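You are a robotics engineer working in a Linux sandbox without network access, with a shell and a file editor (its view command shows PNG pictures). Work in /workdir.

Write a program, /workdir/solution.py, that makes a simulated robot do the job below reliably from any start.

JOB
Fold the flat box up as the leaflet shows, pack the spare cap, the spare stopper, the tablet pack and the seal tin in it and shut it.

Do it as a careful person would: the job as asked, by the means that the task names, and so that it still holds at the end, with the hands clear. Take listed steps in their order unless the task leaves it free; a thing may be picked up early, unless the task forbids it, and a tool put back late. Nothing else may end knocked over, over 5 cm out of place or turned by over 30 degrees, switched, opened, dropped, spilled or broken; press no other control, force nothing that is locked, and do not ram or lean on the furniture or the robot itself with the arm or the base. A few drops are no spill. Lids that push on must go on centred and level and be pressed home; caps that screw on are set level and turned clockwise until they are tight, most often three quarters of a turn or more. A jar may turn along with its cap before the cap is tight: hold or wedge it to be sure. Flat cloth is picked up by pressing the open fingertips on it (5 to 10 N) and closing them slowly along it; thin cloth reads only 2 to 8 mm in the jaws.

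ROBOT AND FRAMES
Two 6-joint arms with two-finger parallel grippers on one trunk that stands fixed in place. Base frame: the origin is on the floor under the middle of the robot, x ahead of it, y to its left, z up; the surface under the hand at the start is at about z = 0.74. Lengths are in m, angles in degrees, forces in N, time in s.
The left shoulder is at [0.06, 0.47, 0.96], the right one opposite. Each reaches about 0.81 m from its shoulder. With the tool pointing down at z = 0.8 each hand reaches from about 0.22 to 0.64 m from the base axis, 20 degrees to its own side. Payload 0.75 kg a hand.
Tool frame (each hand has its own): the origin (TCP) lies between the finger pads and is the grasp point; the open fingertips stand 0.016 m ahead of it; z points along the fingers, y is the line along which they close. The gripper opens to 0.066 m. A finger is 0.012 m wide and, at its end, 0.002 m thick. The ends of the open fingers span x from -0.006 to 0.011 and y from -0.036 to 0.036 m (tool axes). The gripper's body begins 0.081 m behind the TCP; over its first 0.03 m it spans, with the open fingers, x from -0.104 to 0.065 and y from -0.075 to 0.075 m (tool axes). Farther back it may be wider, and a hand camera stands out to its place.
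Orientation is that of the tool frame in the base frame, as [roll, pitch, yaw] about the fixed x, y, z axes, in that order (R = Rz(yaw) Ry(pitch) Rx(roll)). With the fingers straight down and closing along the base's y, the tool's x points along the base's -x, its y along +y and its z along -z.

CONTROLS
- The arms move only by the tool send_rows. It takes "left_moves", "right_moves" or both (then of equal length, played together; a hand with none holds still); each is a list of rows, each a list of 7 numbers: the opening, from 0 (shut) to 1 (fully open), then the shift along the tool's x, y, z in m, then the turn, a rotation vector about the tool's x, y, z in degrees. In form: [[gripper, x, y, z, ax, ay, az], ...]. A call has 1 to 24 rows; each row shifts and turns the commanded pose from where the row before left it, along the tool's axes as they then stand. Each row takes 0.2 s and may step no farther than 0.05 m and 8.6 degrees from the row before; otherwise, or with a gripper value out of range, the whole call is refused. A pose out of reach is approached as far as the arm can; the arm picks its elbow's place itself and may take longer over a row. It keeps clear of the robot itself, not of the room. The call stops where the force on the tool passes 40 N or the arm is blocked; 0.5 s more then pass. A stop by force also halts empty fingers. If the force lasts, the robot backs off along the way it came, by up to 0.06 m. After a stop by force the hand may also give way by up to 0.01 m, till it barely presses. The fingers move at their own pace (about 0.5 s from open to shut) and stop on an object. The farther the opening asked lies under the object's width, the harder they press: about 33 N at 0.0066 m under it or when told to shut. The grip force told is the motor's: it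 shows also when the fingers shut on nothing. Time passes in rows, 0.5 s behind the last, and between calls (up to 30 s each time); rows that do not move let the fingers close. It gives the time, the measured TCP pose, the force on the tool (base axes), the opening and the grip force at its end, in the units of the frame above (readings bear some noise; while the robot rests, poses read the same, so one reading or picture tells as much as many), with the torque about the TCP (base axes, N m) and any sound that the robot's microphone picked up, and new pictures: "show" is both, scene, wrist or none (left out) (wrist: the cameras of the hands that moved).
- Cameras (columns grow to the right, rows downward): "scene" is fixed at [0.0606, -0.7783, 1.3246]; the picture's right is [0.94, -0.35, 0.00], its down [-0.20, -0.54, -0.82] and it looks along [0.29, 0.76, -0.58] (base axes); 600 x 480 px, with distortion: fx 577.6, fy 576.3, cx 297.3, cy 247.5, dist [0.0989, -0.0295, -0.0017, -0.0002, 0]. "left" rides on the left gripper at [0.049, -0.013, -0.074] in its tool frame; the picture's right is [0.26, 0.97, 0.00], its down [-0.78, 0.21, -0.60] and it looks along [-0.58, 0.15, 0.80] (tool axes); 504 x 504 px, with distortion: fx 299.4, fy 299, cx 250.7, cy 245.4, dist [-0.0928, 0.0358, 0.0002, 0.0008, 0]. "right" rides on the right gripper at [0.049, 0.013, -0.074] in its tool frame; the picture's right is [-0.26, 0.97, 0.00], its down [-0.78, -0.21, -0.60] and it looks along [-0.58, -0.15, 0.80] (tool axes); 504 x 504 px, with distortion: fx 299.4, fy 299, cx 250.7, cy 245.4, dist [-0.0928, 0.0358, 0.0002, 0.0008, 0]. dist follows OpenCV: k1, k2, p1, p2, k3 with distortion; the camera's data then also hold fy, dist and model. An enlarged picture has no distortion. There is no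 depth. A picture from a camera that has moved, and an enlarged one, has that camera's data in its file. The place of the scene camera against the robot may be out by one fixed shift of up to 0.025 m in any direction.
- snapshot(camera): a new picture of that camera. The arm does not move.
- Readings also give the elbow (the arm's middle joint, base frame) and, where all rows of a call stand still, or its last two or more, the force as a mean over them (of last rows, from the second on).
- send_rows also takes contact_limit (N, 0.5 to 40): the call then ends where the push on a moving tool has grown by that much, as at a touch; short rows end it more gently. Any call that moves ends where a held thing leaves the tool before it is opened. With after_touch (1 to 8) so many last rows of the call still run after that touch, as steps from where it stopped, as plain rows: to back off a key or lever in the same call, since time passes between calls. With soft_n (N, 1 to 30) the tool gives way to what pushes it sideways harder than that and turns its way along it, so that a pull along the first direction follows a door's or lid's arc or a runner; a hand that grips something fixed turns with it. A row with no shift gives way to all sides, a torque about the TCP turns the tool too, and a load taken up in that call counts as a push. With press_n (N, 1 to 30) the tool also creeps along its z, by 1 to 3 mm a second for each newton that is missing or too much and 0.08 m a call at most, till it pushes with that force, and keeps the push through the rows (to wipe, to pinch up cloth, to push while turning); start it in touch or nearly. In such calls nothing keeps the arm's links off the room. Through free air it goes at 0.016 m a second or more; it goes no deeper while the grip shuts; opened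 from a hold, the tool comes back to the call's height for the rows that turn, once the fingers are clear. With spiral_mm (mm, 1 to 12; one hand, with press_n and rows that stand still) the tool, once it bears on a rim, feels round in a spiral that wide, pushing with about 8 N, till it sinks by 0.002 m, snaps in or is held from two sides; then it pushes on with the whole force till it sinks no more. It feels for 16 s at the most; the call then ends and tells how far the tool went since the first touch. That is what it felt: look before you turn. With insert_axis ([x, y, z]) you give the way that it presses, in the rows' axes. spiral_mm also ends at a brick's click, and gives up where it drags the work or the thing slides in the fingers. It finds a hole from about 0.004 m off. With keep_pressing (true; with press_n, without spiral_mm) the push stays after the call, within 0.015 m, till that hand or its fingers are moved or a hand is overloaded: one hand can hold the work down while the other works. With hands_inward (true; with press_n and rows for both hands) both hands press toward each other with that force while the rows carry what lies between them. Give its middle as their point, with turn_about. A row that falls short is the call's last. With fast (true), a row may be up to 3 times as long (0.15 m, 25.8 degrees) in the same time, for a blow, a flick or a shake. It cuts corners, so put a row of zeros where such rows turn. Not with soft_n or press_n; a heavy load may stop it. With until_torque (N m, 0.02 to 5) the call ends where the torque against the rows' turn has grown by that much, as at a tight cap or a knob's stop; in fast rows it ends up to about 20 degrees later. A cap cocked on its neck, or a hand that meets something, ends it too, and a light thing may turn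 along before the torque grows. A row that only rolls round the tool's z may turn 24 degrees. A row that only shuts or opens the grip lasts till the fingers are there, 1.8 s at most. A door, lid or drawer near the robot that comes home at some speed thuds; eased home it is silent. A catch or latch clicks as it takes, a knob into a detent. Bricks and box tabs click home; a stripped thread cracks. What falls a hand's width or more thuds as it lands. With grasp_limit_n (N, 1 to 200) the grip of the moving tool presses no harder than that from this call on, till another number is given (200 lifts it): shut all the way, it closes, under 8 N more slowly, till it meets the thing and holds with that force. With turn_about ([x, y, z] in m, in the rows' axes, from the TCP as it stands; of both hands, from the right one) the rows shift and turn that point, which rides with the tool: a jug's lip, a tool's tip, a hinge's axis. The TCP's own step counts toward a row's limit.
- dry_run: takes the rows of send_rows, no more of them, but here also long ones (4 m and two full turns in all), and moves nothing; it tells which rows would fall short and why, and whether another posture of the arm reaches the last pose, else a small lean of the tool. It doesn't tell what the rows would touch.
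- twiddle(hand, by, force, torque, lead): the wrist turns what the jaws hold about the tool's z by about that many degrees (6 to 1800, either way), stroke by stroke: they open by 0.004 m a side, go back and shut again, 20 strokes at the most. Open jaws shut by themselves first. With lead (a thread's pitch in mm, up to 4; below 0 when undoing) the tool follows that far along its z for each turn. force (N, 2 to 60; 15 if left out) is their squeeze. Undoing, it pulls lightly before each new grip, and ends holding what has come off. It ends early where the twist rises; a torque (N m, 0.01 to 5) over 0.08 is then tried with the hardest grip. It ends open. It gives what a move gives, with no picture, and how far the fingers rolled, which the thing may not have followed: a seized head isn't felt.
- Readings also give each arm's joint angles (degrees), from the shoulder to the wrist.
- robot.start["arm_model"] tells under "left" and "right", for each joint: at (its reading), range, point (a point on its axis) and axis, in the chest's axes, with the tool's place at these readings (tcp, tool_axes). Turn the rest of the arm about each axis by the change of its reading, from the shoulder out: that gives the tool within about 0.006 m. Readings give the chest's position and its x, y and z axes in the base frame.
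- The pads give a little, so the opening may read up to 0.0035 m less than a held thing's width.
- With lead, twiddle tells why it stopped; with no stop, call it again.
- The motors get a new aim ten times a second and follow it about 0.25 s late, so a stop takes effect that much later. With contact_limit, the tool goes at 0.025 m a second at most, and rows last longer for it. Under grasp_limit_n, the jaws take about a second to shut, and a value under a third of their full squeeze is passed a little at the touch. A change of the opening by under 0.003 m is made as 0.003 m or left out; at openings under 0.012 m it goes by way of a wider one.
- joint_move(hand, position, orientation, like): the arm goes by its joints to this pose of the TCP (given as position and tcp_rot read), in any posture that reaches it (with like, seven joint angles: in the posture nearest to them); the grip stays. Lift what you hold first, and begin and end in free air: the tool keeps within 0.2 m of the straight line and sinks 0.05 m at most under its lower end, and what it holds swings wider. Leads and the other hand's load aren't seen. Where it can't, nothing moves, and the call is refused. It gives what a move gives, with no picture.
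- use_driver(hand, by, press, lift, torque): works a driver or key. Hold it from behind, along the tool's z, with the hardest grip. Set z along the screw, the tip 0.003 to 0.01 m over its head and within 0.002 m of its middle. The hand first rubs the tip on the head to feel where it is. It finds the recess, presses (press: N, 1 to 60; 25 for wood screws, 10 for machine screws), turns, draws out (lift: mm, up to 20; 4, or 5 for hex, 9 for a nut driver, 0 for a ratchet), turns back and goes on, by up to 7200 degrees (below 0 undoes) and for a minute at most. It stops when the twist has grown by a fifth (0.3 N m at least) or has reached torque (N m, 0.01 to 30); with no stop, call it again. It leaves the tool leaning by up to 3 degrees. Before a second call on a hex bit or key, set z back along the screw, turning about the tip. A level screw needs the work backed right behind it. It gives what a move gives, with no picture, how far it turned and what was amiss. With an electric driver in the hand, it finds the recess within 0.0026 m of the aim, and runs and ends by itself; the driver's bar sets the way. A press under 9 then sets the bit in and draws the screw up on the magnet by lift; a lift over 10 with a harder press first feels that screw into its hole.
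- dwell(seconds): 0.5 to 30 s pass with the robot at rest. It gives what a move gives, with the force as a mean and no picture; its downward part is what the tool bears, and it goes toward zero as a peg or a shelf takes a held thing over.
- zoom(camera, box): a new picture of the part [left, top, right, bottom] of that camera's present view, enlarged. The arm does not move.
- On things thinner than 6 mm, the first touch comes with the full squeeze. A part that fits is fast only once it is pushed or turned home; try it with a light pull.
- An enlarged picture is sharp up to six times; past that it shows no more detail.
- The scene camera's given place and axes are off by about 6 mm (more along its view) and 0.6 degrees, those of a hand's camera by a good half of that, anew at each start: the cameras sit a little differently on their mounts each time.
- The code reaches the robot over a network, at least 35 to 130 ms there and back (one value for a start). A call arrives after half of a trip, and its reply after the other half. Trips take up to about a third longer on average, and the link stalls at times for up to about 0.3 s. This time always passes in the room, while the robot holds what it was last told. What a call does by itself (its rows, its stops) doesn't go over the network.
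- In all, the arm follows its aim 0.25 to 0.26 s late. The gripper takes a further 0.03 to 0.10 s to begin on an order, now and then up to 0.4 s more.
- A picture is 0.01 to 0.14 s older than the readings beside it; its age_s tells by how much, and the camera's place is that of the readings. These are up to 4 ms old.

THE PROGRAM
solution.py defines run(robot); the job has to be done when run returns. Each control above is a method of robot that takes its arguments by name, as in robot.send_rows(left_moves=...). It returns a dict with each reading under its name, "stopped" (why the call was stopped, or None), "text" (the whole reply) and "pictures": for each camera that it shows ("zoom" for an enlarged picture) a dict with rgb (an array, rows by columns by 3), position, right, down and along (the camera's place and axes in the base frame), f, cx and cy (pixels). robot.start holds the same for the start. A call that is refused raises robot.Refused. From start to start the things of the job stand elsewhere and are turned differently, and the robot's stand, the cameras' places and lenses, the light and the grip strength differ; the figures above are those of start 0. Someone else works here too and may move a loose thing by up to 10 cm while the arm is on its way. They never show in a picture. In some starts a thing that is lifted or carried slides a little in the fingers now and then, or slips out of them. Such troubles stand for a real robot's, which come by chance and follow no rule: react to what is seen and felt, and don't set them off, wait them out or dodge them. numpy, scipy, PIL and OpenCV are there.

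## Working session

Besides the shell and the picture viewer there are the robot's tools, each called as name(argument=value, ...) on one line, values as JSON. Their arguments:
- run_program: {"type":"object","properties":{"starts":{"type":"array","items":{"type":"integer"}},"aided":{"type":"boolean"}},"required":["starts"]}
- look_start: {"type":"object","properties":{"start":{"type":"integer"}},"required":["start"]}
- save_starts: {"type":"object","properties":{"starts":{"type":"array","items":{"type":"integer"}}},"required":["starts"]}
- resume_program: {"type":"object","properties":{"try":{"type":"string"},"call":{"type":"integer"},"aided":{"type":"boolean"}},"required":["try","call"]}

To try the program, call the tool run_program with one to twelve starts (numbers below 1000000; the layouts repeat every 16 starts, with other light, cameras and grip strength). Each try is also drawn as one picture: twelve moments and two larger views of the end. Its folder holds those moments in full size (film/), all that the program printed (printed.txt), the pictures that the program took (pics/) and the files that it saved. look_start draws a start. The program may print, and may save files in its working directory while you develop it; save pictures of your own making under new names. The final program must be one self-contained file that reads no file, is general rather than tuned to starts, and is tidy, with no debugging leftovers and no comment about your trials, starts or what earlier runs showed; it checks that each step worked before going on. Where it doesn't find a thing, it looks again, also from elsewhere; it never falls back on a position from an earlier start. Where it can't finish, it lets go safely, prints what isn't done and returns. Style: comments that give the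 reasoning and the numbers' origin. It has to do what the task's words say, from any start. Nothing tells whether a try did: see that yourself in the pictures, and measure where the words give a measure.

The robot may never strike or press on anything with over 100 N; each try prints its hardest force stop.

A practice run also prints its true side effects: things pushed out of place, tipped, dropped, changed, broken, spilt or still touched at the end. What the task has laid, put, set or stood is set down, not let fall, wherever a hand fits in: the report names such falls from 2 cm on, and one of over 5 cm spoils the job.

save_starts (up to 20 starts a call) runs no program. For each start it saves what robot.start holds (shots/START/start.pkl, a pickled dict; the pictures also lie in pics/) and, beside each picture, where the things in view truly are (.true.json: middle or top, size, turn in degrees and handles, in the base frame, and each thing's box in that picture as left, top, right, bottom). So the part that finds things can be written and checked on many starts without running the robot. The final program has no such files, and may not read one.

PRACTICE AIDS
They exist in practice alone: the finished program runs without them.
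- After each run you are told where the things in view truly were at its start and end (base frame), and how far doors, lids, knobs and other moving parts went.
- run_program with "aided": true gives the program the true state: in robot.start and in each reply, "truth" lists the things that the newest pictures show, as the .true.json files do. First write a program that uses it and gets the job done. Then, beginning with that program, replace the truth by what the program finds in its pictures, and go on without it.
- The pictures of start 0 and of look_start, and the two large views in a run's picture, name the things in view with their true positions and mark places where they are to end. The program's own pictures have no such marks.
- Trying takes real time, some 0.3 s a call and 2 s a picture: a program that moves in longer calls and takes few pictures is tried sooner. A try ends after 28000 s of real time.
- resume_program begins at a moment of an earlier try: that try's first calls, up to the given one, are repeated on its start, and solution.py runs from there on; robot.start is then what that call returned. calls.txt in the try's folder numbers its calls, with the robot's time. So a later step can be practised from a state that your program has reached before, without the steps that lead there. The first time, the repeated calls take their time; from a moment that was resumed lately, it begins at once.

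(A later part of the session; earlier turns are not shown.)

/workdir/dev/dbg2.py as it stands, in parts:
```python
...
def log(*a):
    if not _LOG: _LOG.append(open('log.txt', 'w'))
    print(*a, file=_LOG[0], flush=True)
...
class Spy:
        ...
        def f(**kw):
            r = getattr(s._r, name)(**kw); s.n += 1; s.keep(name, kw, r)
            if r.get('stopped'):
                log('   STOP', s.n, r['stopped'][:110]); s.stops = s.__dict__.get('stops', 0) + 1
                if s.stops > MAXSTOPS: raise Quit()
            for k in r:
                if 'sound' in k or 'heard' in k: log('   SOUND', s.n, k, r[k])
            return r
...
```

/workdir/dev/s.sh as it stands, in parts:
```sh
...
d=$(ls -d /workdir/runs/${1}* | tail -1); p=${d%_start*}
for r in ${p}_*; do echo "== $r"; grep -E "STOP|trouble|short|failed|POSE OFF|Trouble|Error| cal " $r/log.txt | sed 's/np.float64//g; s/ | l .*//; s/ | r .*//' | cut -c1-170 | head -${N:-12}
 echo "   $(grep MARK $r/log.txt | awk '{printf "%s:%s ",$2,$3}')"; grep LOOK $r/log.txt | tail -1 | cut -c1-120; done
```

```bash
cd /workdir; cat > dev/f.sh <<'E'
#!/bin/bash
# f.sh run_startN first last : log lines of these calls
sed 's/np.float64//g; s/the force on the tool passed its limit at//; s/(the readings are from.*the me/../' /workdir/runs/$1/log.txt | grep -v "STOP\|SOUND" | awk -v a=$2 -v b=$3 '($1+0>=a && $1+0<=b)' | cut -c1-${W:-175}
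E
chmod +x dev/f.sh; dev/f.sh 069_start3 196 210; dev/f.sh 069_start7 200 213; echo; dev/f.sh 069_start2 294 406 | grep -v "slid"; echo; dev/f.sh 069_start2 646 730; grep -h "'peak'" runs/069*/log.txt | sed 's/np.float64//g; s/| d.*| / /' | awk '{print $4,$5,$6,$7,$(NF-1)}' | tr '\n' ';'
```

```text
196 LOOK [437.8  22.1] -0.7 
203 ('squeezed', (-2.3), 0, array([ 1.7, -0.9]), 12.6) |  | d -2,0 -0 | l -81,32,1 e -1,2,-1 F -0,-0,25 w60
205 ('peak', 14.5) | sideN=30 | d -2,0 -0 | l -74,33,2 e 1,3,-1 F -17,11,30 w58
206 ('trouble', 'stopped in row 4 (left hand):  40 N ..a') | sideN=11 | d 4,-1 -0 | l -100,33,26 e 0,0,0 F -7,9,0 w56
200 LOOK [408.7  20.8] 2.1 
207 ('squeezed', (-2.4), 0, array([3.3, 0.6]), 12.9) |  | d -1,-0 1 | l -81,32,3 e -1,2,1 F -4,5,26 w60
209 ('trouble', 'stopped in row 19 (left hand):  40 N ..') | sideN=9 | d 3,-1 -0 | l -95,31,27 e 0,0,0 F 4,-5,3 w52

294 LOOK [421.9  39.7] 1.0 backEF=86
300 ('squeezed', (-2.6), 0, array([ 2.7, -0.3]), 11.2) | backEF=85 | d -1,1 1 | l -1,112,2 e -1,2,-0 F -6,5,26 w60
303 ('peak', 12.2) | top=10 inner=36 | d 1,-3 1 | l 1,102,3 e 1,-4,0 F -9,17,30 w55
309 LOOK [423.8  36.9] 1.4 front=1 top=11(1) inner=1(14)
313 clamped | top=1 inner=14 sideN=92 | d -6,-3 0 | r -97,-15,5 e -10,-3,0 F -11,-16,26 w2
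316 under |  | d -6,-2 0 | l 38,159,3 e 0,1,-0 F -5,3,3 w36 r -97,-14,5 e -10,-2,0 F -8,-10,25 w2
319 rolled | front=92 top=30 inner=64 frontEN=118 sideF=80 frontEF=108 | d -5,-2 0 | l 39,36,49 e 1,0,4 F -4,3,12 w35 r -95,-13,5 e -8,-1,0 F -5,-5,23 w2
323 LOOK [419.9  35.6] 1.3 front=50 top=34(13) inner=7(33) sideN=75(92) frontEN=87(118)
326 hooked | top=19 inner=89 frontEF=93 | d 0,-1 0 | l 42,42,42 e 4,4,12 F -17,14,24 w44 r -90,-12,5 e -7,-1,0 F 1,3,22 w2
327 (89, 92, 45) | top=22 inner=92 | d 0,-1 0 | l 42,43,39 e 4,-1,18 F -11,8,22 w37 r -90,-12,5 e -7,-1,0 F -0,3,22 w2
328 (90, 92, 60) | frontEN=117 | d 1,-1 0 | l 42,43,39 e 4,-7,23 F -1,-4,28 w31 r -90,-12,5 e -7,-1,0 F -2,2,22 w2
329 pinched | top=23 | d 1,-1 0 | l 42,60,38 e 4,-9,21 F -3,1,19 w31 r -90,-12,5 e -7,-1,0 F -0,0,21 w2
336 ('pressed', 0) | inner=98 frontEN=109 sideF=82 | d 5,2 -1 | l 46,62,36 e 8,-7,19 F -3,3,14 w30 r -61,71,51 e -1,2,2 F 1,4,30 w0
338 ('opened', 0) | top=26 frontEN=107 | d 5,2 -1 | l 46,62,34 e 8,-7,17 F 3,-3,13 w29 r -61,71,51 e -1,2,2 F 0,2,30 w0
342 ('pressed', 0) | top=24 inner=103 frontEN=104 | d 5,2 -1 | l 46,63,33 e 8,-6,16 F 1,-1,12 w27 r -61,71,51 e -1,2,2 F 3,12,34 w0
344 ('opened', 0) | top=26 | d 4,2 -1 | l 46,64,33 e 8,-5,16 F -1,2,13 w26 r -61,71,51 e -1,2,2 F 3,11,33 w0
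348 ('pressed', 0) | top=29 inner=110 frontEN=98 sideF=84 | d 4,2 -1 | l 46,66,32 e 8,-3,15 F 2,-1,15 w20 r -61,70,50 e -1,1,1 F -0,-7,30 w0
350 ('opened', 0) | top=36 inner=109 sideN=88 frontEN=94 | d 4,1 -1 | l 46,67,30 e 8,-2,13 F 4,-1,9 w20 r -61,70,50 e -1,1,1 F -0,-6,30 w0
354 ('pressed', 0) | top=69 frontEN=90 sideF=88 frontEF=90 | d 4,1 -1 | l 46,72,25 e 8,3,8 F -4,7,7 w9 r -61,67,48 e -1,-2,-1 F 2,6,32 w0
356 ('opened', 0) |  | d 4,1 -1 | l 40,68,20 e 2,-1,3 F -4,4,2 w18 r -61,67,48 e -1,-2,-1 F 2,5,33 w0
363 LOOK [424.4  34.5] 1.4 front=52 top=40 inner=64(66)
367 clamped | front=52 top=38 inner=66 sideN=92 frontEN=88 sideF=78 frontEF=87 | d -8,-4 0 | r -98,-14,5 e -11,-2,-0 F -9,-12,28 w3
370 hooked | front=88 top=36 inner=64 sideF=83 frontEF=118 | d -7,-3 0 | l 39,34,46 e 1,-5,4 F -10,11,1 w41 r -97,-13,5 e -10,-1,-0 F -6,-9,24 w2
371 (89, 92, 45) | front=91 frontEN=90 sideF=86 frontEF=121 | d -7,-3 0 | l 40,34,44 e 2,-10,22 F -11,5,21 w38 r -97,-13,5 e -10,-1,-0 F -8,-7,23 w2
372 (90, 92, 60) | top=28 inner=86 sideF=92 frontEF=117 | d -7,-3 0 | l 40,39,38 e 2,-12,22 F 3,-8,23 w35 r -97,-13,5 e -10,-1,-0 F -7,-6,22 w2
373 pinched | frontEF=116 | d -7,-3 0 | l 40,55,37 e 2,-14,20 F 2,-4,16 w35 r -97,-13,5 e -10,-1,-0 F -4,-4,22 w2
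380 ('pressed', 0) | top=38 inner=81 sideN=82 frontEN=92 frontEF=110 | d -0,2 0 | l 46,61,34 e 8,-8,17 F 3,-2,12 w34 r -61,70,50 e -1,1,1 F 1,-1,28 w0
382 ('opened', 0) | top=46 inner=76 frontEF=107 | d -0,2 0 | l 45,62,33 e 7,-7,16 F -0,1,10 w33 r -61,69,50 e -1,0,1 F -1,-2,30 w0
386 ('pressed', 0) | top=44 inner=88 sideN=84 frontEF=102 | d -0,2 0 | l 45,65,31 e 7,-4,14 F 6,-2,13 w27 r -61,69,50 e -1,-0,1 F 0,0,33 w0
388 ('opened', 0) | top=48 frontEF=100 | d -0,2 0 | l 45,66,31 e 7,-3,14 F 2,-0,12 w24 r -61,68,49 e -1,-1,0 F -1,-0,33 w0
392 ('pressed', 0) | top=77 inner=104 sideN=88 frontEN=90 sideF=88 frontEF=90 | d -0,1 0 | l 45,73,24 e 7,4,7 F 3,1,6 w9 r -61,67,47 e -1,-2,-2 F -2,-8,31 w0
394 ('opened', 2) | top=90 inner=89 | d -0,1 0 | l 41,68,22 e 3,-1,5 F 1,-1,4 w19 r -61,66,45 e -1,-3,-4 F -2,-8,31 w0
401 LOOK [422.4  34.5] 1.1 front=90 top=88(91) inner=94(88)
406 LOOK [422.5  33. ] 1.1 top=86(91) inner=93(88)
406 ('arrange', -16, 25, array([396.,  51.]), 0) | front=89 | d -0,-0 1 | 

646 LOOK [403.   37.3] 0.4 top=86(91) inner=93(88) back=44 lid=1 wingN=105(98)
650 holding |  | d 1,-2 1 | l -42,69,31 e 1,-2,-2 F 3,-8,2 w9
653 up | lid=9 | d 1,-1 0 | l -42,69,31 e 1,-2,-2 F 3,-4,3 w9
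654 44 | back=91 lid=42 | d 1,-1 0 | l -42,69,31 e 1,-2,-2 F 3,-3,4 w9 r 3,9,137 e 3,-3,5 F -9,-11,1 w64
655 46 | lid=46 backEF=90 | d -0,-1 0 | l -42,69,31 e 1,-1,-2 F 3,-4,3 w9 r -1,-34,84 e -1,2,-0 F 1,1,5 w65
658 left off |  | d -0,-1 1 | l -43,201,97 e -0,0,4 F 3,-6,-4 w19 r -2,-35,84 e -2,2,-1 F 2,1,6 w65
659 67 | lid=66 | d 1,1 1 | l -43,201,97 e -0,1,4 F 3,-6,-4 w19 r -0,-28,65 e -0,0,-0 F -8,-8,4 w56
662 LOOK [404.4  37.8] 1.1 lid=69(66) wingN=105(98)
664 near |  | d -0,1 1 | l -1,77,85 e -1,1,0 F -6,4,3 w34 r -2,-28,65 e 0,1,-0 F -2,-3,4 w56
665 touch | flap=73 | d -0,1 1 | l 1,72,80 e 1,1,0 F -6,5,4 w34 r -2,-28,65 e 0,1,-1 F -2,-3,3 w56
666 half | lid=70 flap=97 | d -0,0 1 | l -1,62,70 e -1,-4,-2 F -6,5,5 w34 r -2,-25,64 e -2,2,-0 F -9,-11,2 w56
667 clamped | flap=104 | d 2,0 1 | l -3,61,65 e -3,-1,-2 F -4,11,5 w34 r 0,-26,63 e 0,2,0 F -9,-18,2 w55
668 down | lid=74 flap=106 | d 4,1 1 | l 1,62,51 e 1,-0,0 F -1,10,-5 w28 r 3,-23,60 e 3,3,4 F -8,-20,4 w54
669 in | flap=82 | d 5,3 1 | l 2,75,56 e 2,-1,2 F 6,-3,-7 w28 r 3,-21,59 e 3,4,6 F -6,-8,6 w54
672 pressed | flap=62 backEN=91 | d 5,3 1 | l 0,107,93 e 0,-3,3 F 6,-2,-5 w28 r 3,-20,59 e 3,4,13 F -8,-11,18 w53
679 LOOK [405.9  73.2] 1.2 back=58(67) lid=63(44) flap=79(62) wingN=105(98)
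683 holding | inner=92 back=50 lid=44 backEN=90 backEF=88 | d -1,-1 1 | l -42,70,33 e 1,-1,0 F 3,-5,4 w9
686 up | back=78 lid=58 | d -1,-1 1 | l -42,70,33 e 1,-1,0 F 3,-3,4 w9 r 3,7,134 e 3,-3,1 F -10,-11,1 w66
687 44 |  | d -1,-1 1 | l -42,70,33 e 1,-1,0 F 3,-5,4 w9 r 4,10,134 e 4,-2,2 F -9,-11,0 w66
688 46 | back=91 lid=48 backEF=90 | d -1,-1 1 | l -42,70,33 e 1,-1,-0 F 2,-3,4 w9 r 0,-31,93 e 0,5,9 F -1,-3,16 w64
691 left off | top=88 | d -1,-0 1 | l -41,197,95 e 2,-4,2 F 3,-6,-4 w19 r 2,-31,93 e 2,5,9 F -1,-2,15 w64
692 67 | lid=59 | d -1,2 1 | l -42,198,95 e 1,-3,2 F 2,-6,-5 w19 r 3,-24,75 e 3,4,9 F -7,-8,11 w56
695 LOOK [407.   74.7] 1.8 lid=60 flap=79(61) wingN=105(98)
697 near | flap=68 | d -1,0 -0 | l 2,66,103 e 2,1,1 F -6,4,5 w34 r 2,-25,74 e 3,4,9 F -4,-3,11 w56
698 touch | flap=83 | d -1,0 -0 | l 2,61,98 e 2,1,0 F -5,5,5 w34 r 2,-25,74 e 3,4,9 F -4,-6,12 w56
699 half | flap=91 | d -1,1 -0 | l 2,61,79 e 2,-5,7 F -3,8,11 w31 r 2,-23,72 e 2,4,9 F -11,-17,12 w55
700 clamped | lid=61 backEN=94 backEF=94 | d -1,0 1 | l 3,62,77 e 3,-0,10 F -12,21,22 w30 r 2,-23,72 e 2,4,10 F -8,-19,11 w54
701 down | lid=64 flap=93 backEN=108 backEF=108 | d 3,0 1 | l 6,61,69 e 6,-1,18 F -11,20,18 w22 r 6,-21,70 e 6,4,14 F -13,-26,16 w52
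702 in | back=88 lid=67 flap=87 backEN=90 backEF=89 | d 3,4 1 | l 5,66,70 e 5,-10,16 F 7,-8,3 w23 r 7,-21,69 e 7,4,16 F -9,-11,17 w54
705 pressed | lid=79 flap=49 | d -2,8 2 | l -2,108,91 e -2,-2,1 F 4,-1,-5 w28 r 1,-16,59 e 1,8,13 F -6,-8,18 w52
712 LOOK [404.9  90.3] 3.6 back=77(52) lid=56(47) flap=84(49) wingN=105(98)
716 holding | inner=93 back=52 lid=47 | d -1,-1 0 | l -45,70,32 e -2,-1,-1 F 2,-4,4 w9
719 up | lid=70 flap=79 | d 0,-0 0 | l -44,70,31 e -1,-0,-2 F 2,1,3 w9 r 2,9,140 e 2,-1,7 F -10,-12,11 w66
720 44 | flap=75 | d 0,-0 0 | l -44,71,31 e -1,-0,-2 F 1,-0,3 w9 r 2,11,140 e 2,-1,8 F -9,-12,11 w66
721 46 | back=-0 lid=124 flap=101 wingN=116 wingF=120 | d 2,2 0 | l -42,73,31 e 1,2,-2 F 1,2,7 w9 r 3,-31,111 e 3,5,26 F -6,-10,32 w66
724 left off | top=86 flap=100 backEN=142 backEF=137 | d 3,2 0 | l -42,196,94 e 1,-5,1 F 2,-7,-5 w19 r 4,-31,111 e 4,6,27 F -7,-10,33 w66
725 67 | back=9 lid=130 backEN=155 wingN=118 backEF=154 | d 0,-2 0 | l -43,197,94 e 0,-4,1 F 2,-6,-5 w19 r 2,-13,91 e 2,15,25 F 1,3,20 w66
728 LOOK [402.7  92.9] 3.8 back=90(7) lid=85(133) flap=84(99) backEN=89(147) wingN=105(130) backEF=85(147) wingF=100(130) POSE OFF [-2.5  6.9] 0.1
730 ('trouble', 'stopped in row 3 (left hand):  52 N ..a') | back=3 lid=137 flap=96 backEN=147 wingN=141 backEF=141 wingF=141 | d 1,-8 -0 | l 6,130,42 e 0,0,0 F 0,-1,1 w34 r 2
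| sideF=31 l 74,30,2 10,-6,32;| sideN=9 l -69,30,1 -7,0,22;| top=12 inner=26 l -8,15,27;| wingF=31 r 61,-202,4 12,4,30;| wingN=30 r -62,-199,4 -11,-7,31;| flap=29 r 0,-233,3 -0,-7,31;| sideF=30 l 76,30,3 10,-3,36;| sideN=30 l -74,32,3 -16,9,27;| top=12 inner=27 l -11,18,30;| wingF=30 r 63,-200,3 17,6,26;| wingN=30 r -64,-199,3 -15,-8,28;| flap=31 r -2,-231,3 -7,-13,28;| sideF=31 l 76,31,3 9,-3,31;| sideN=9 l -73,33,1 -9,4,23;| top=8 inner=36 l -5,13,28;| wingF=30 r 62,-199,3 14,5,30;| wingN=30 r -63,-199,3 -14,-7,29;| flap=28 r -1,-233,2 2,-6,25;| sideF=30 l 79,31,3 8,-3,33;| sideN=30 l -74,30,3 -17,12,31;| top=10 inner=36 l -9,17,30;| wingF=31 r 60,-198,4 15,6,29;| wingN=31 r -64,-199,3 -15,-8,27;| flap=31 r -2,-229,3 -9,-15,28;| sideF=31 l 76,32,1 16,-9,28;| sideN=30 l -74,33,2 -17,11,30;| sideF=31 l 75,31,4 9,-4,32;
```

```bash
cd /workdir; wc -l src/*; ls runs | tail -20
```

```text
  238 src/a_core.py
  168 src/b_box.py
  188 src/c_move.py
  322 src/d_see.py
  277 src/e_work.py
  368 src/f_fold.py
  121 src/f_shut.py
  104 src/g_job.py
 1786 total
059_start3
059_start7
060_start0
061_start0
062_start0
063_start0
064_start0
065_start0
066_start0
067_start0
067_start10
067_start3
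067_start7
068_start10
069_start0
069_start1
069_start13
069_start2
069_start3
069_start7
```

```bash
cd /workdir; cat src/e_work.py
```

```text
# --------------------------------------------------------------------------------------------------
# Looking round, moving the things and sliding the box
# --------------------------------------------------------------------------------------------------
HOME = Box((400, 40), 0)        # both hands reach all of the box here
GRIP_HEIGHT = 7.0               # of the fingertips over a thing's foot


class Worker(Mover):
    def __init__(self, robot):
        super().__init__(robot)
        self.items, self.table = items(), None

    def photograph(self, hand, pose):
        arm = self.arms[hand]
        self.hover(hand, pose)
        # Three rows at rest let the soft joints settle, as a picture may be older than the readings.
        self.play({hand: [(arm.aim, arm.goal)]}, rest=2, show="wrist")
        return [Picture(arm, self.reading["pictures"][hand])]

    def free_view(self, hand, target, offset, heading):
        """This viewpoint, or the nearest one toward the hand's shoulder that is within reach and clear."""
        arm = self.arms[hand]
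        for shift in range(0, 260, 20):
            nearer = shift * unit((arm.shoulder + vec(150, 0, 0) - target) * LEVEL)
            pose = self.viewpoint(hand, target + 0.5 * nearer, offset + 0.5 * nearer, heading)
            if arm.reaches(pose, 2) and self.room(arm, arm.solve(pose), SPAN) > 20:
                return pose
        raise Trouble(f"the {hand} hand finds no place to look from")

    def from_above(self, hand, place, height, turn=0):
        self.stand_by(other(hand))
        away = unit((place - self.arms[hand].shoulder) * LEVEL)
        return self.photograph(hand, self.free_view(hand, place, height * (UP - 0.15 * away), rot_z(rad(turn)) @ away))

    def survey(self):
        """Finds the blank, calibrates both arms on it, and maps the table and the things."""
        pictures = [Picture(self.arms[h], self.robot.start["pictures"][h]) for h in HANDS]
        self.stand_by("right")
        for hand, arm in self.arms.items():
            for x, y, turn in ((330, 0, 10), (400, 20, 95)):
                view = self.free_view(hand, vec(x, y * arm.side - 30, TABLE), vec(-10, 140 * arm.side, 430), bearing(-turn * arm.side))
                pictures += self.photograph(hand, view)
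            self.stand_by(hand)
        calibration = Calibration(self.arms, pictures)
        for picture in pictures[:1:-1]:
            calibration.add(picture)
        for hand, arm in self.arms.items():
            self.box = calibration.blank
            views = sorted(self.calibration_views(arm)[:9], key=lambda view: arm.solve(view)[5])
            for view in views:
                pictures += self.photograph(hand, view)
                calibration.add(pictures[-1])
            if sum(sighting[0] is arm for sighting in calibration.sightings) < 6:
                raise Trouble(f"the {hand} camera does not see the flat box well enough")
            for x in (330, 470):
                pictures += self.from_above(hand, vec(x, 370 * arm.side, TABLE), 400, 25 * arm.side * (x < 400))
            self.stand_by(hand)
        for picture in pictures:
            picture.eye, picture.axes = picture.arm.camera(picture.q)
        self.box, self.table = calibration.blank, Table(pictures, calibration.blank)
        self.far_limit = self.table.far_limit
        for item in self.items:
            item.update(pictures[2:]) or self.hunt(item)
        self.note(calibration)

    def calibration_views(self, arm):
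        """Views of the blank's ends that differ in every joint; irrational steps spread them evenly."""
        views = []
        for i in range(80):
            target = self.box.at(*[(70, 100), (-60, -200), (-60, 90), (80, -190), (40, -90)][i % 5])
            away = unit((target - arm.shoulder) * LEVEL)
            offset = unit(UP - 0.35 * away + 0.6 * np.sqrt(i * 0.755 % 1) * bearing(137.5 * i)) * (260 + 90 * (i * 0.57 % 1))
            view = self.viewpoint(arm.name, target, offset, rot_z(rad(220 * (i * 0.618 % 1) - 110)) @ away)
            if arm.reaches(view, 4) and self.clearance(arm, arm.solve(view), SPAN) > 35:
                views.append(view)
        return views

    def hunt(self, item):
        """Looks all over the table for a thing that is not where it was."""
        places = [vec(x, y, TABLE) for x in (330, 520) for y in (-430, -230, -30, 230, 430)]
        for place in sorted(places, key=lambda p: 0 if item.place is None else norm(p - item.place)):
            hand = HANDS[int(place[1] < 0)]
            if item.update(self.from_above(hand, place, 360)):
                return
        raise Trouble(f"the {item.name} is not to be seen")

    def look(self, u=0, v=-40, doubts=(), hands=HANDS, or_else=()):
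        """Measures the box from either side of its point (u, v); `doubts` are the creases that were worked on."""
        guesses = [self.box] + [self.box.bent(angles) for angles in or_else]
        # A raised lid fits into the picture only from farther off.
        scale = 1.3 if np.vstack(solids(self.box))[:, 2].max() > TABLE + 130 else 1
        for x, y, z, reach in ((-30, 190, 290, 15), (-80, 170, 350, 50), (10, 240, 330, 50)):
            pictures = []
            for hand in sorted(hands, key=lambda h: -self.arms[h].side * self.arms[h].goal.p[1]):
                side = self.arms[hand].side
                offset = scale * vec(x - 0.5 * u, y * side, z)
                pictures += self.photograph(hand, self.free_view(hand, self.box.at(0.5 * u, v), offset, bearing(-80 * side)))
            box = locate(pictures, guesses, doubts, reach)
            self.note(("LOOK", box, doubts, guesses, reach))
            if box:
                self.box = box
                return
        raise Trouble("the box is not to be made out")

    def margin(self, hand, pose):
        """How much a working pose has to spare, in mm: to the joints' limits, the room and the table's front edge."""
        arm = self.arms[hand]
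        q = arm.solve(pose)
        joints = deg(np.minimum(q - Q_LOW, Q_HIGH - q)) * vec(5, 5, 1.5, 3, 3, 3)
        edge = min(pose.tcp[0], pose.p[0]) - self.table.front - 4 if pose.p[2] < TABLE + 10 else np.inf
        return min(joints.min(), 2 * (deg(abs(q[4])) - 6), self.room(arm, q, pose.g) + 8, edge)

    def choose_grasp(self, hand, item, target, closing=None):
        """The hand's axes at the thing and at the target: it leans alike at both, so that the thing stays level."""
        arm, choices = self.arms[hand], []
        others = [i for i in self.items if i is not item]

        def best(place, turns, lean, g):
            rated = []
            for turn in turns:
                pose = Pose(place + GRIP_HEIGHT * UP, rot_z(rad(turn)) @ DOWN @ rot_y(rad(lean)), g)
                q = arm.solve(pose)
                p, r = arm.balls(q, g)
                gaps = [np.hypot(np.maximum(norm((p - i.place) * LEVEL, axis=1) - i.radius, 0), np.maximum(p[:, 2] - TABLE - i.height, 0))
                        for i in others] + [self.box.distance(p) + 5]
                spare = min(self.margin(hand, pose), self.margin(hand, pose.but(80 * UP)), (np.min(gaps, axis=0) - r)[p[:, 2] > TABLE + 15].min() + 15)
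                rated.append((min(spare, 25) - 0.02 * deg(abs(q[5])), pose.R))
            return max(rated, key=lambda r: r[0])

        for lean in (0, 10, -10, 20, -20, 30, -30, 40, -40):
            here = best(item.place, range(0, 360, 15) if item.round else (item.yaw, item.yaw + 180), lean, SPAN)
            there = best(target, range(0, 360, 15) if closing is None else (closing + 90, closing - 90), lean, item.width)
            choices.append((here[0] + there[0] + 2 * min(here[0], there[0]) - 0.3 * abs(lean), here[1], there[1]))
        return max(choices, key=lambda c: c[0])[1:]

    def pick(self, item, target, closing=None):
        """Takes hold of a thing; returns the hand and the pose that sets it down at the target.

        Someone may move the thing while the arm is on its way, so the hand looks once more from just over it.
        """
        for _ in range(5):
            hand = HANDS[int(item.place[1] < 0)]
            if not item.update(self.from_above(hand, item.place, 270), 150):
                self.hunt(item)
                continue
            R, R_there = self.choose_grasp(hand, item, target, closing)
            seen = item.place
            item.update(self.photograph(hand, Pose(seen + 55 * UP, R, SPAN)), 150)
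            if norm(item.place - seen) > 8:
                continue
            self.move(hand, Pose(seen + GRIP_HEIGHT * UP, R, SPAN), 10, rest=1)
            width = self.grip(hand, 0, 10)
            self.note((item.name, "gripped", round(width, 1), (item.place - seen)[:2]))
            # The pads give by up to 3.5 mm.
            self.loaded = -5 < width - item.width < 3
            if self.loaded:
                return hand, Pose(target + GRIP_HEIGHT * UP, R_there, 0)
            self.grip(hand, SPAN)
            self.lift_clear(hand)
        raise Trouble(f"the {item.name} could not be gripped")

    def set_down(self, hand, item, pose, g):
        self.move(hand, pose.but(4 * UP), 12)
        self.move(hand, pose.but(push=-2 * UP), 4, rest=1)
        held, self.loaded = self.arms[hand].width > item.width - 8, False
        self.grip(hand, g)
        self.move(hand, [pose.but(up * UP, g=g) for up in (10, 75)], 15)
        if not held:
            raise Trouble(f"the {item.name} slipped out")
        item.place = pose.p * LEVEL + TABLE * UP

    def in_the_way(self, item):
        """The blank is slid about, and the hands lean out low, over this stretch of the table."""
        return -400 < item.place[1] < 420 or self.box.distance(item.place[None])[0] < item.radius + 50

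    def park(self, item):
        side = np.sign(item.place[1])
        free = cv2.erode(self.table.free, disc(item.radius + 22), borderValue=0) > 0
        places = GRID[free & (GRID[..., 1] * side > 432) & (np.abs(GRID[..., 0] - 430) < 125)]
        places = places[self.box.distance(places) > item.radius + 62]
        if not len(places):
            raise Trouble(f"there is no room to put the {item.name} aside")
        crowding = sum(np.maximum(i.radius + item.radius + 55 - norm(places - i.place, axis=1), 0) for i in self.items if i is not item)
        target = places[(norm(places - item.place, axis=1) + np.abs(places[:, 1]) + 20 * crowding).argmin()]
        hand, there = self.pick(item, target)
        here = self.arms[hand].goal
        # It goes just high enough to pass over the other things.
        self.carry(hand, [here.p + 36 * UP, there.p + 36 * UP], there)
        self.set_down(hand, item, there, SPAN)

    def carry(self, hand, points, pose):
        """Straight lines through the points; after the first the hand turns to the pose's axes, about the vertical and
        the way round that its wrist can."""
        arm, start = self.arms[hand], self.arms[hand].goal
        q, turn = arm.solve(pose), logm(pose.R @ start.R.T)[2]
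        turn += 2 * np.pi * round(((q[0] - q[5]) - (arm.aim[0] - arm.aim[5]) - turn) / (2 * np.pi))
        places = list(np.linspace(points[0], points[1], 5)) + points[2:]
        way = [start.but(p=p, R=rot_z(min(i / 4, 1) * turn) @ start.R) for i, p in enumerate(places)]
        # All of the way is planned first: were some of it out of reach, the thing would still be on the table.
        self.straight(arm, way + [pose], 25)
        self.move(hand, way[0], 15)
        self.move(hand, way[1:], 25)

    def either(self, hand, pose):
        """The pose, or the same with the hand rolled half a turn, whichever twists the wrist less."""
        return min((pose, pose.but(R=flipped(pose.R))), key=lambda p: abs(self.arms[hand].solve(p)[5]))

    def holder(self, box, hand, u, v, lean=38, g=30):
        """The pose in which a hand pins the flat card, leaning to its own side to leave room for the other."""
        own = box.way(0, self.arms[hand].side)
        z = -(UP + np.tan(rad(lean)) * own)
        return Pose(box.at(u, v, CARD + 5 * np.sin(rad(lean))), tool(z, np.cross(z, -own)), g)

    def pin(self, hand, pose, force=24):
        self.hover(hand, pose.but(80 * UP))
        self.move(hand, pose.but(15 * UP), free=True)
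        self.move(hand, [pose, pose.but(push=-force * UP, lead=False)], 6)

    def rating(self, box, keys):
        """The least margin of a step's key poses with the box lying so."""
        corners = np.vstack(solids(box))
        spare = min((self.far_limit(corners[:, 1]) + 0.5 * (corners[:, 2] - TABLE) - corners[:, 0]).min() + 4,
                    box.centre[0] - 45 - self.table.front, 25)
        for hand, pose in keys(box):
            if spare < -30:
                break
            spare = min(spare, self.margin(hand, pose))
        return spare

    def arrange(self, keys):
        """Slides the box to where the poses that `keys` gives for it are all within reach, unless they are already."""
        for enough in (10, 7, 4, 2):
            now = self.rating(self.box, keys)
            if now > enough and abs(self.box.yaw) < 16:
                return
            cost = lambda box: 0.03 * norm(box.centre - HOME.centre) + 0.2 * abs(box.yaw) - self.rating(box, keys)
            place = lambda d: Box(HOME.centre[:2] + d[:2], np.clip(d[2], -14, 14), self.box.angles)
            goal = place(search(lambda d: -cost(place(d)), np.diag([50, 50, 7]) ** 2, 5, 48))
            self.note(("arrange", round(now), round(self.rating(goal, keys)), goal.centre[:2].round(), round(goal.yaw)))
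            if now > self.rating(goal, keys) - 5 and abs(self.box.yaw) < 16:
                return
            self.drag(goal)
            self.look()

    def drag(self, goal):
        """Both hands press on the card, far apart, and slide it: the fingers hold on card better than card on the table."""
        way = [self.box.changed(t * vec(*(goal.centre - self.box.centre)[:2], goal.yaw - self.box.yaw)) for t in np.linspace(0, 1, 5)]
        flat = self.box.angles["side", NEAR] + self.box.angles["side", FAR] < 20
        places = {"left": (-8, 15, 50, 100) if flat else (-8, 15), "right": (-185, -150, -220)}
        tracks = {}
        for hand in HANDS:
            options = []
            for u, v, lean in product((0, 30, -30, 60) if flat else (0, 30, -30), places[hand], (20, 35)):
                R = self.holder(HOME, hand, u, v, lean).R
                track = [self.holder(box, hand, u, v, lean).but(R=R) for box in way]
                spare = min(self.margin(hand, pose) for pose in (track[0], track[-1], track[0].but(80 * UP)))
                options.append((min(spare, 20) - 0.01 * len(options), track))
            tracks[hand] = max(options, key=lambda o: o[0])[1]
        for hand, track in tracks.items():
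            self.hover(hand, track[0].but(80 * UP))
        self.go(free=True, **{h: track[0].but(20 * UP) for h, track in tracks.items()})
        self.go(8, **{h: [track[0], track[0].but(push=-12 * UP, lead=False)] for h, track in tracks.items()})
        landed = {h: self.arms[h].point() - track[0].p for h, track in tracks.items()}
        # The card's friction on the table, 0.35 times the press, is fed forward; what the soft arms still lag is added.
        pull = {h: 4 * unit(track[-1].p - track[0].p) * min(1, norm(track[-1].p - track[0].p) / 10) for h, track in tracks.items()}
        self.go(8, rest=2, **{h: [p.but(push=pull[h] - 12 * UP, lead=False) for p in track[1:]] for h, track in tracks.items()})
        for _ in range(4):
            lag = {h: (track[-1].p + landed[h] - self.arms[h].point()) * LEVEL for h, track in tracks.items()}
            if max(map(norm, lag.values())) < 3:
                break
            self.go(8, rest=2, **{h: self.arms[h].goal.but(np.clip(lag[h], -8, 8)) for h in HANDS})
        self.box = goal
        self.note("slid")
        self.go(8, **{h: track[-1].but(push=-8 * UP, lead=False) for h, track in tracks.items()})
        self.lift_clear(*HANDS)
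```

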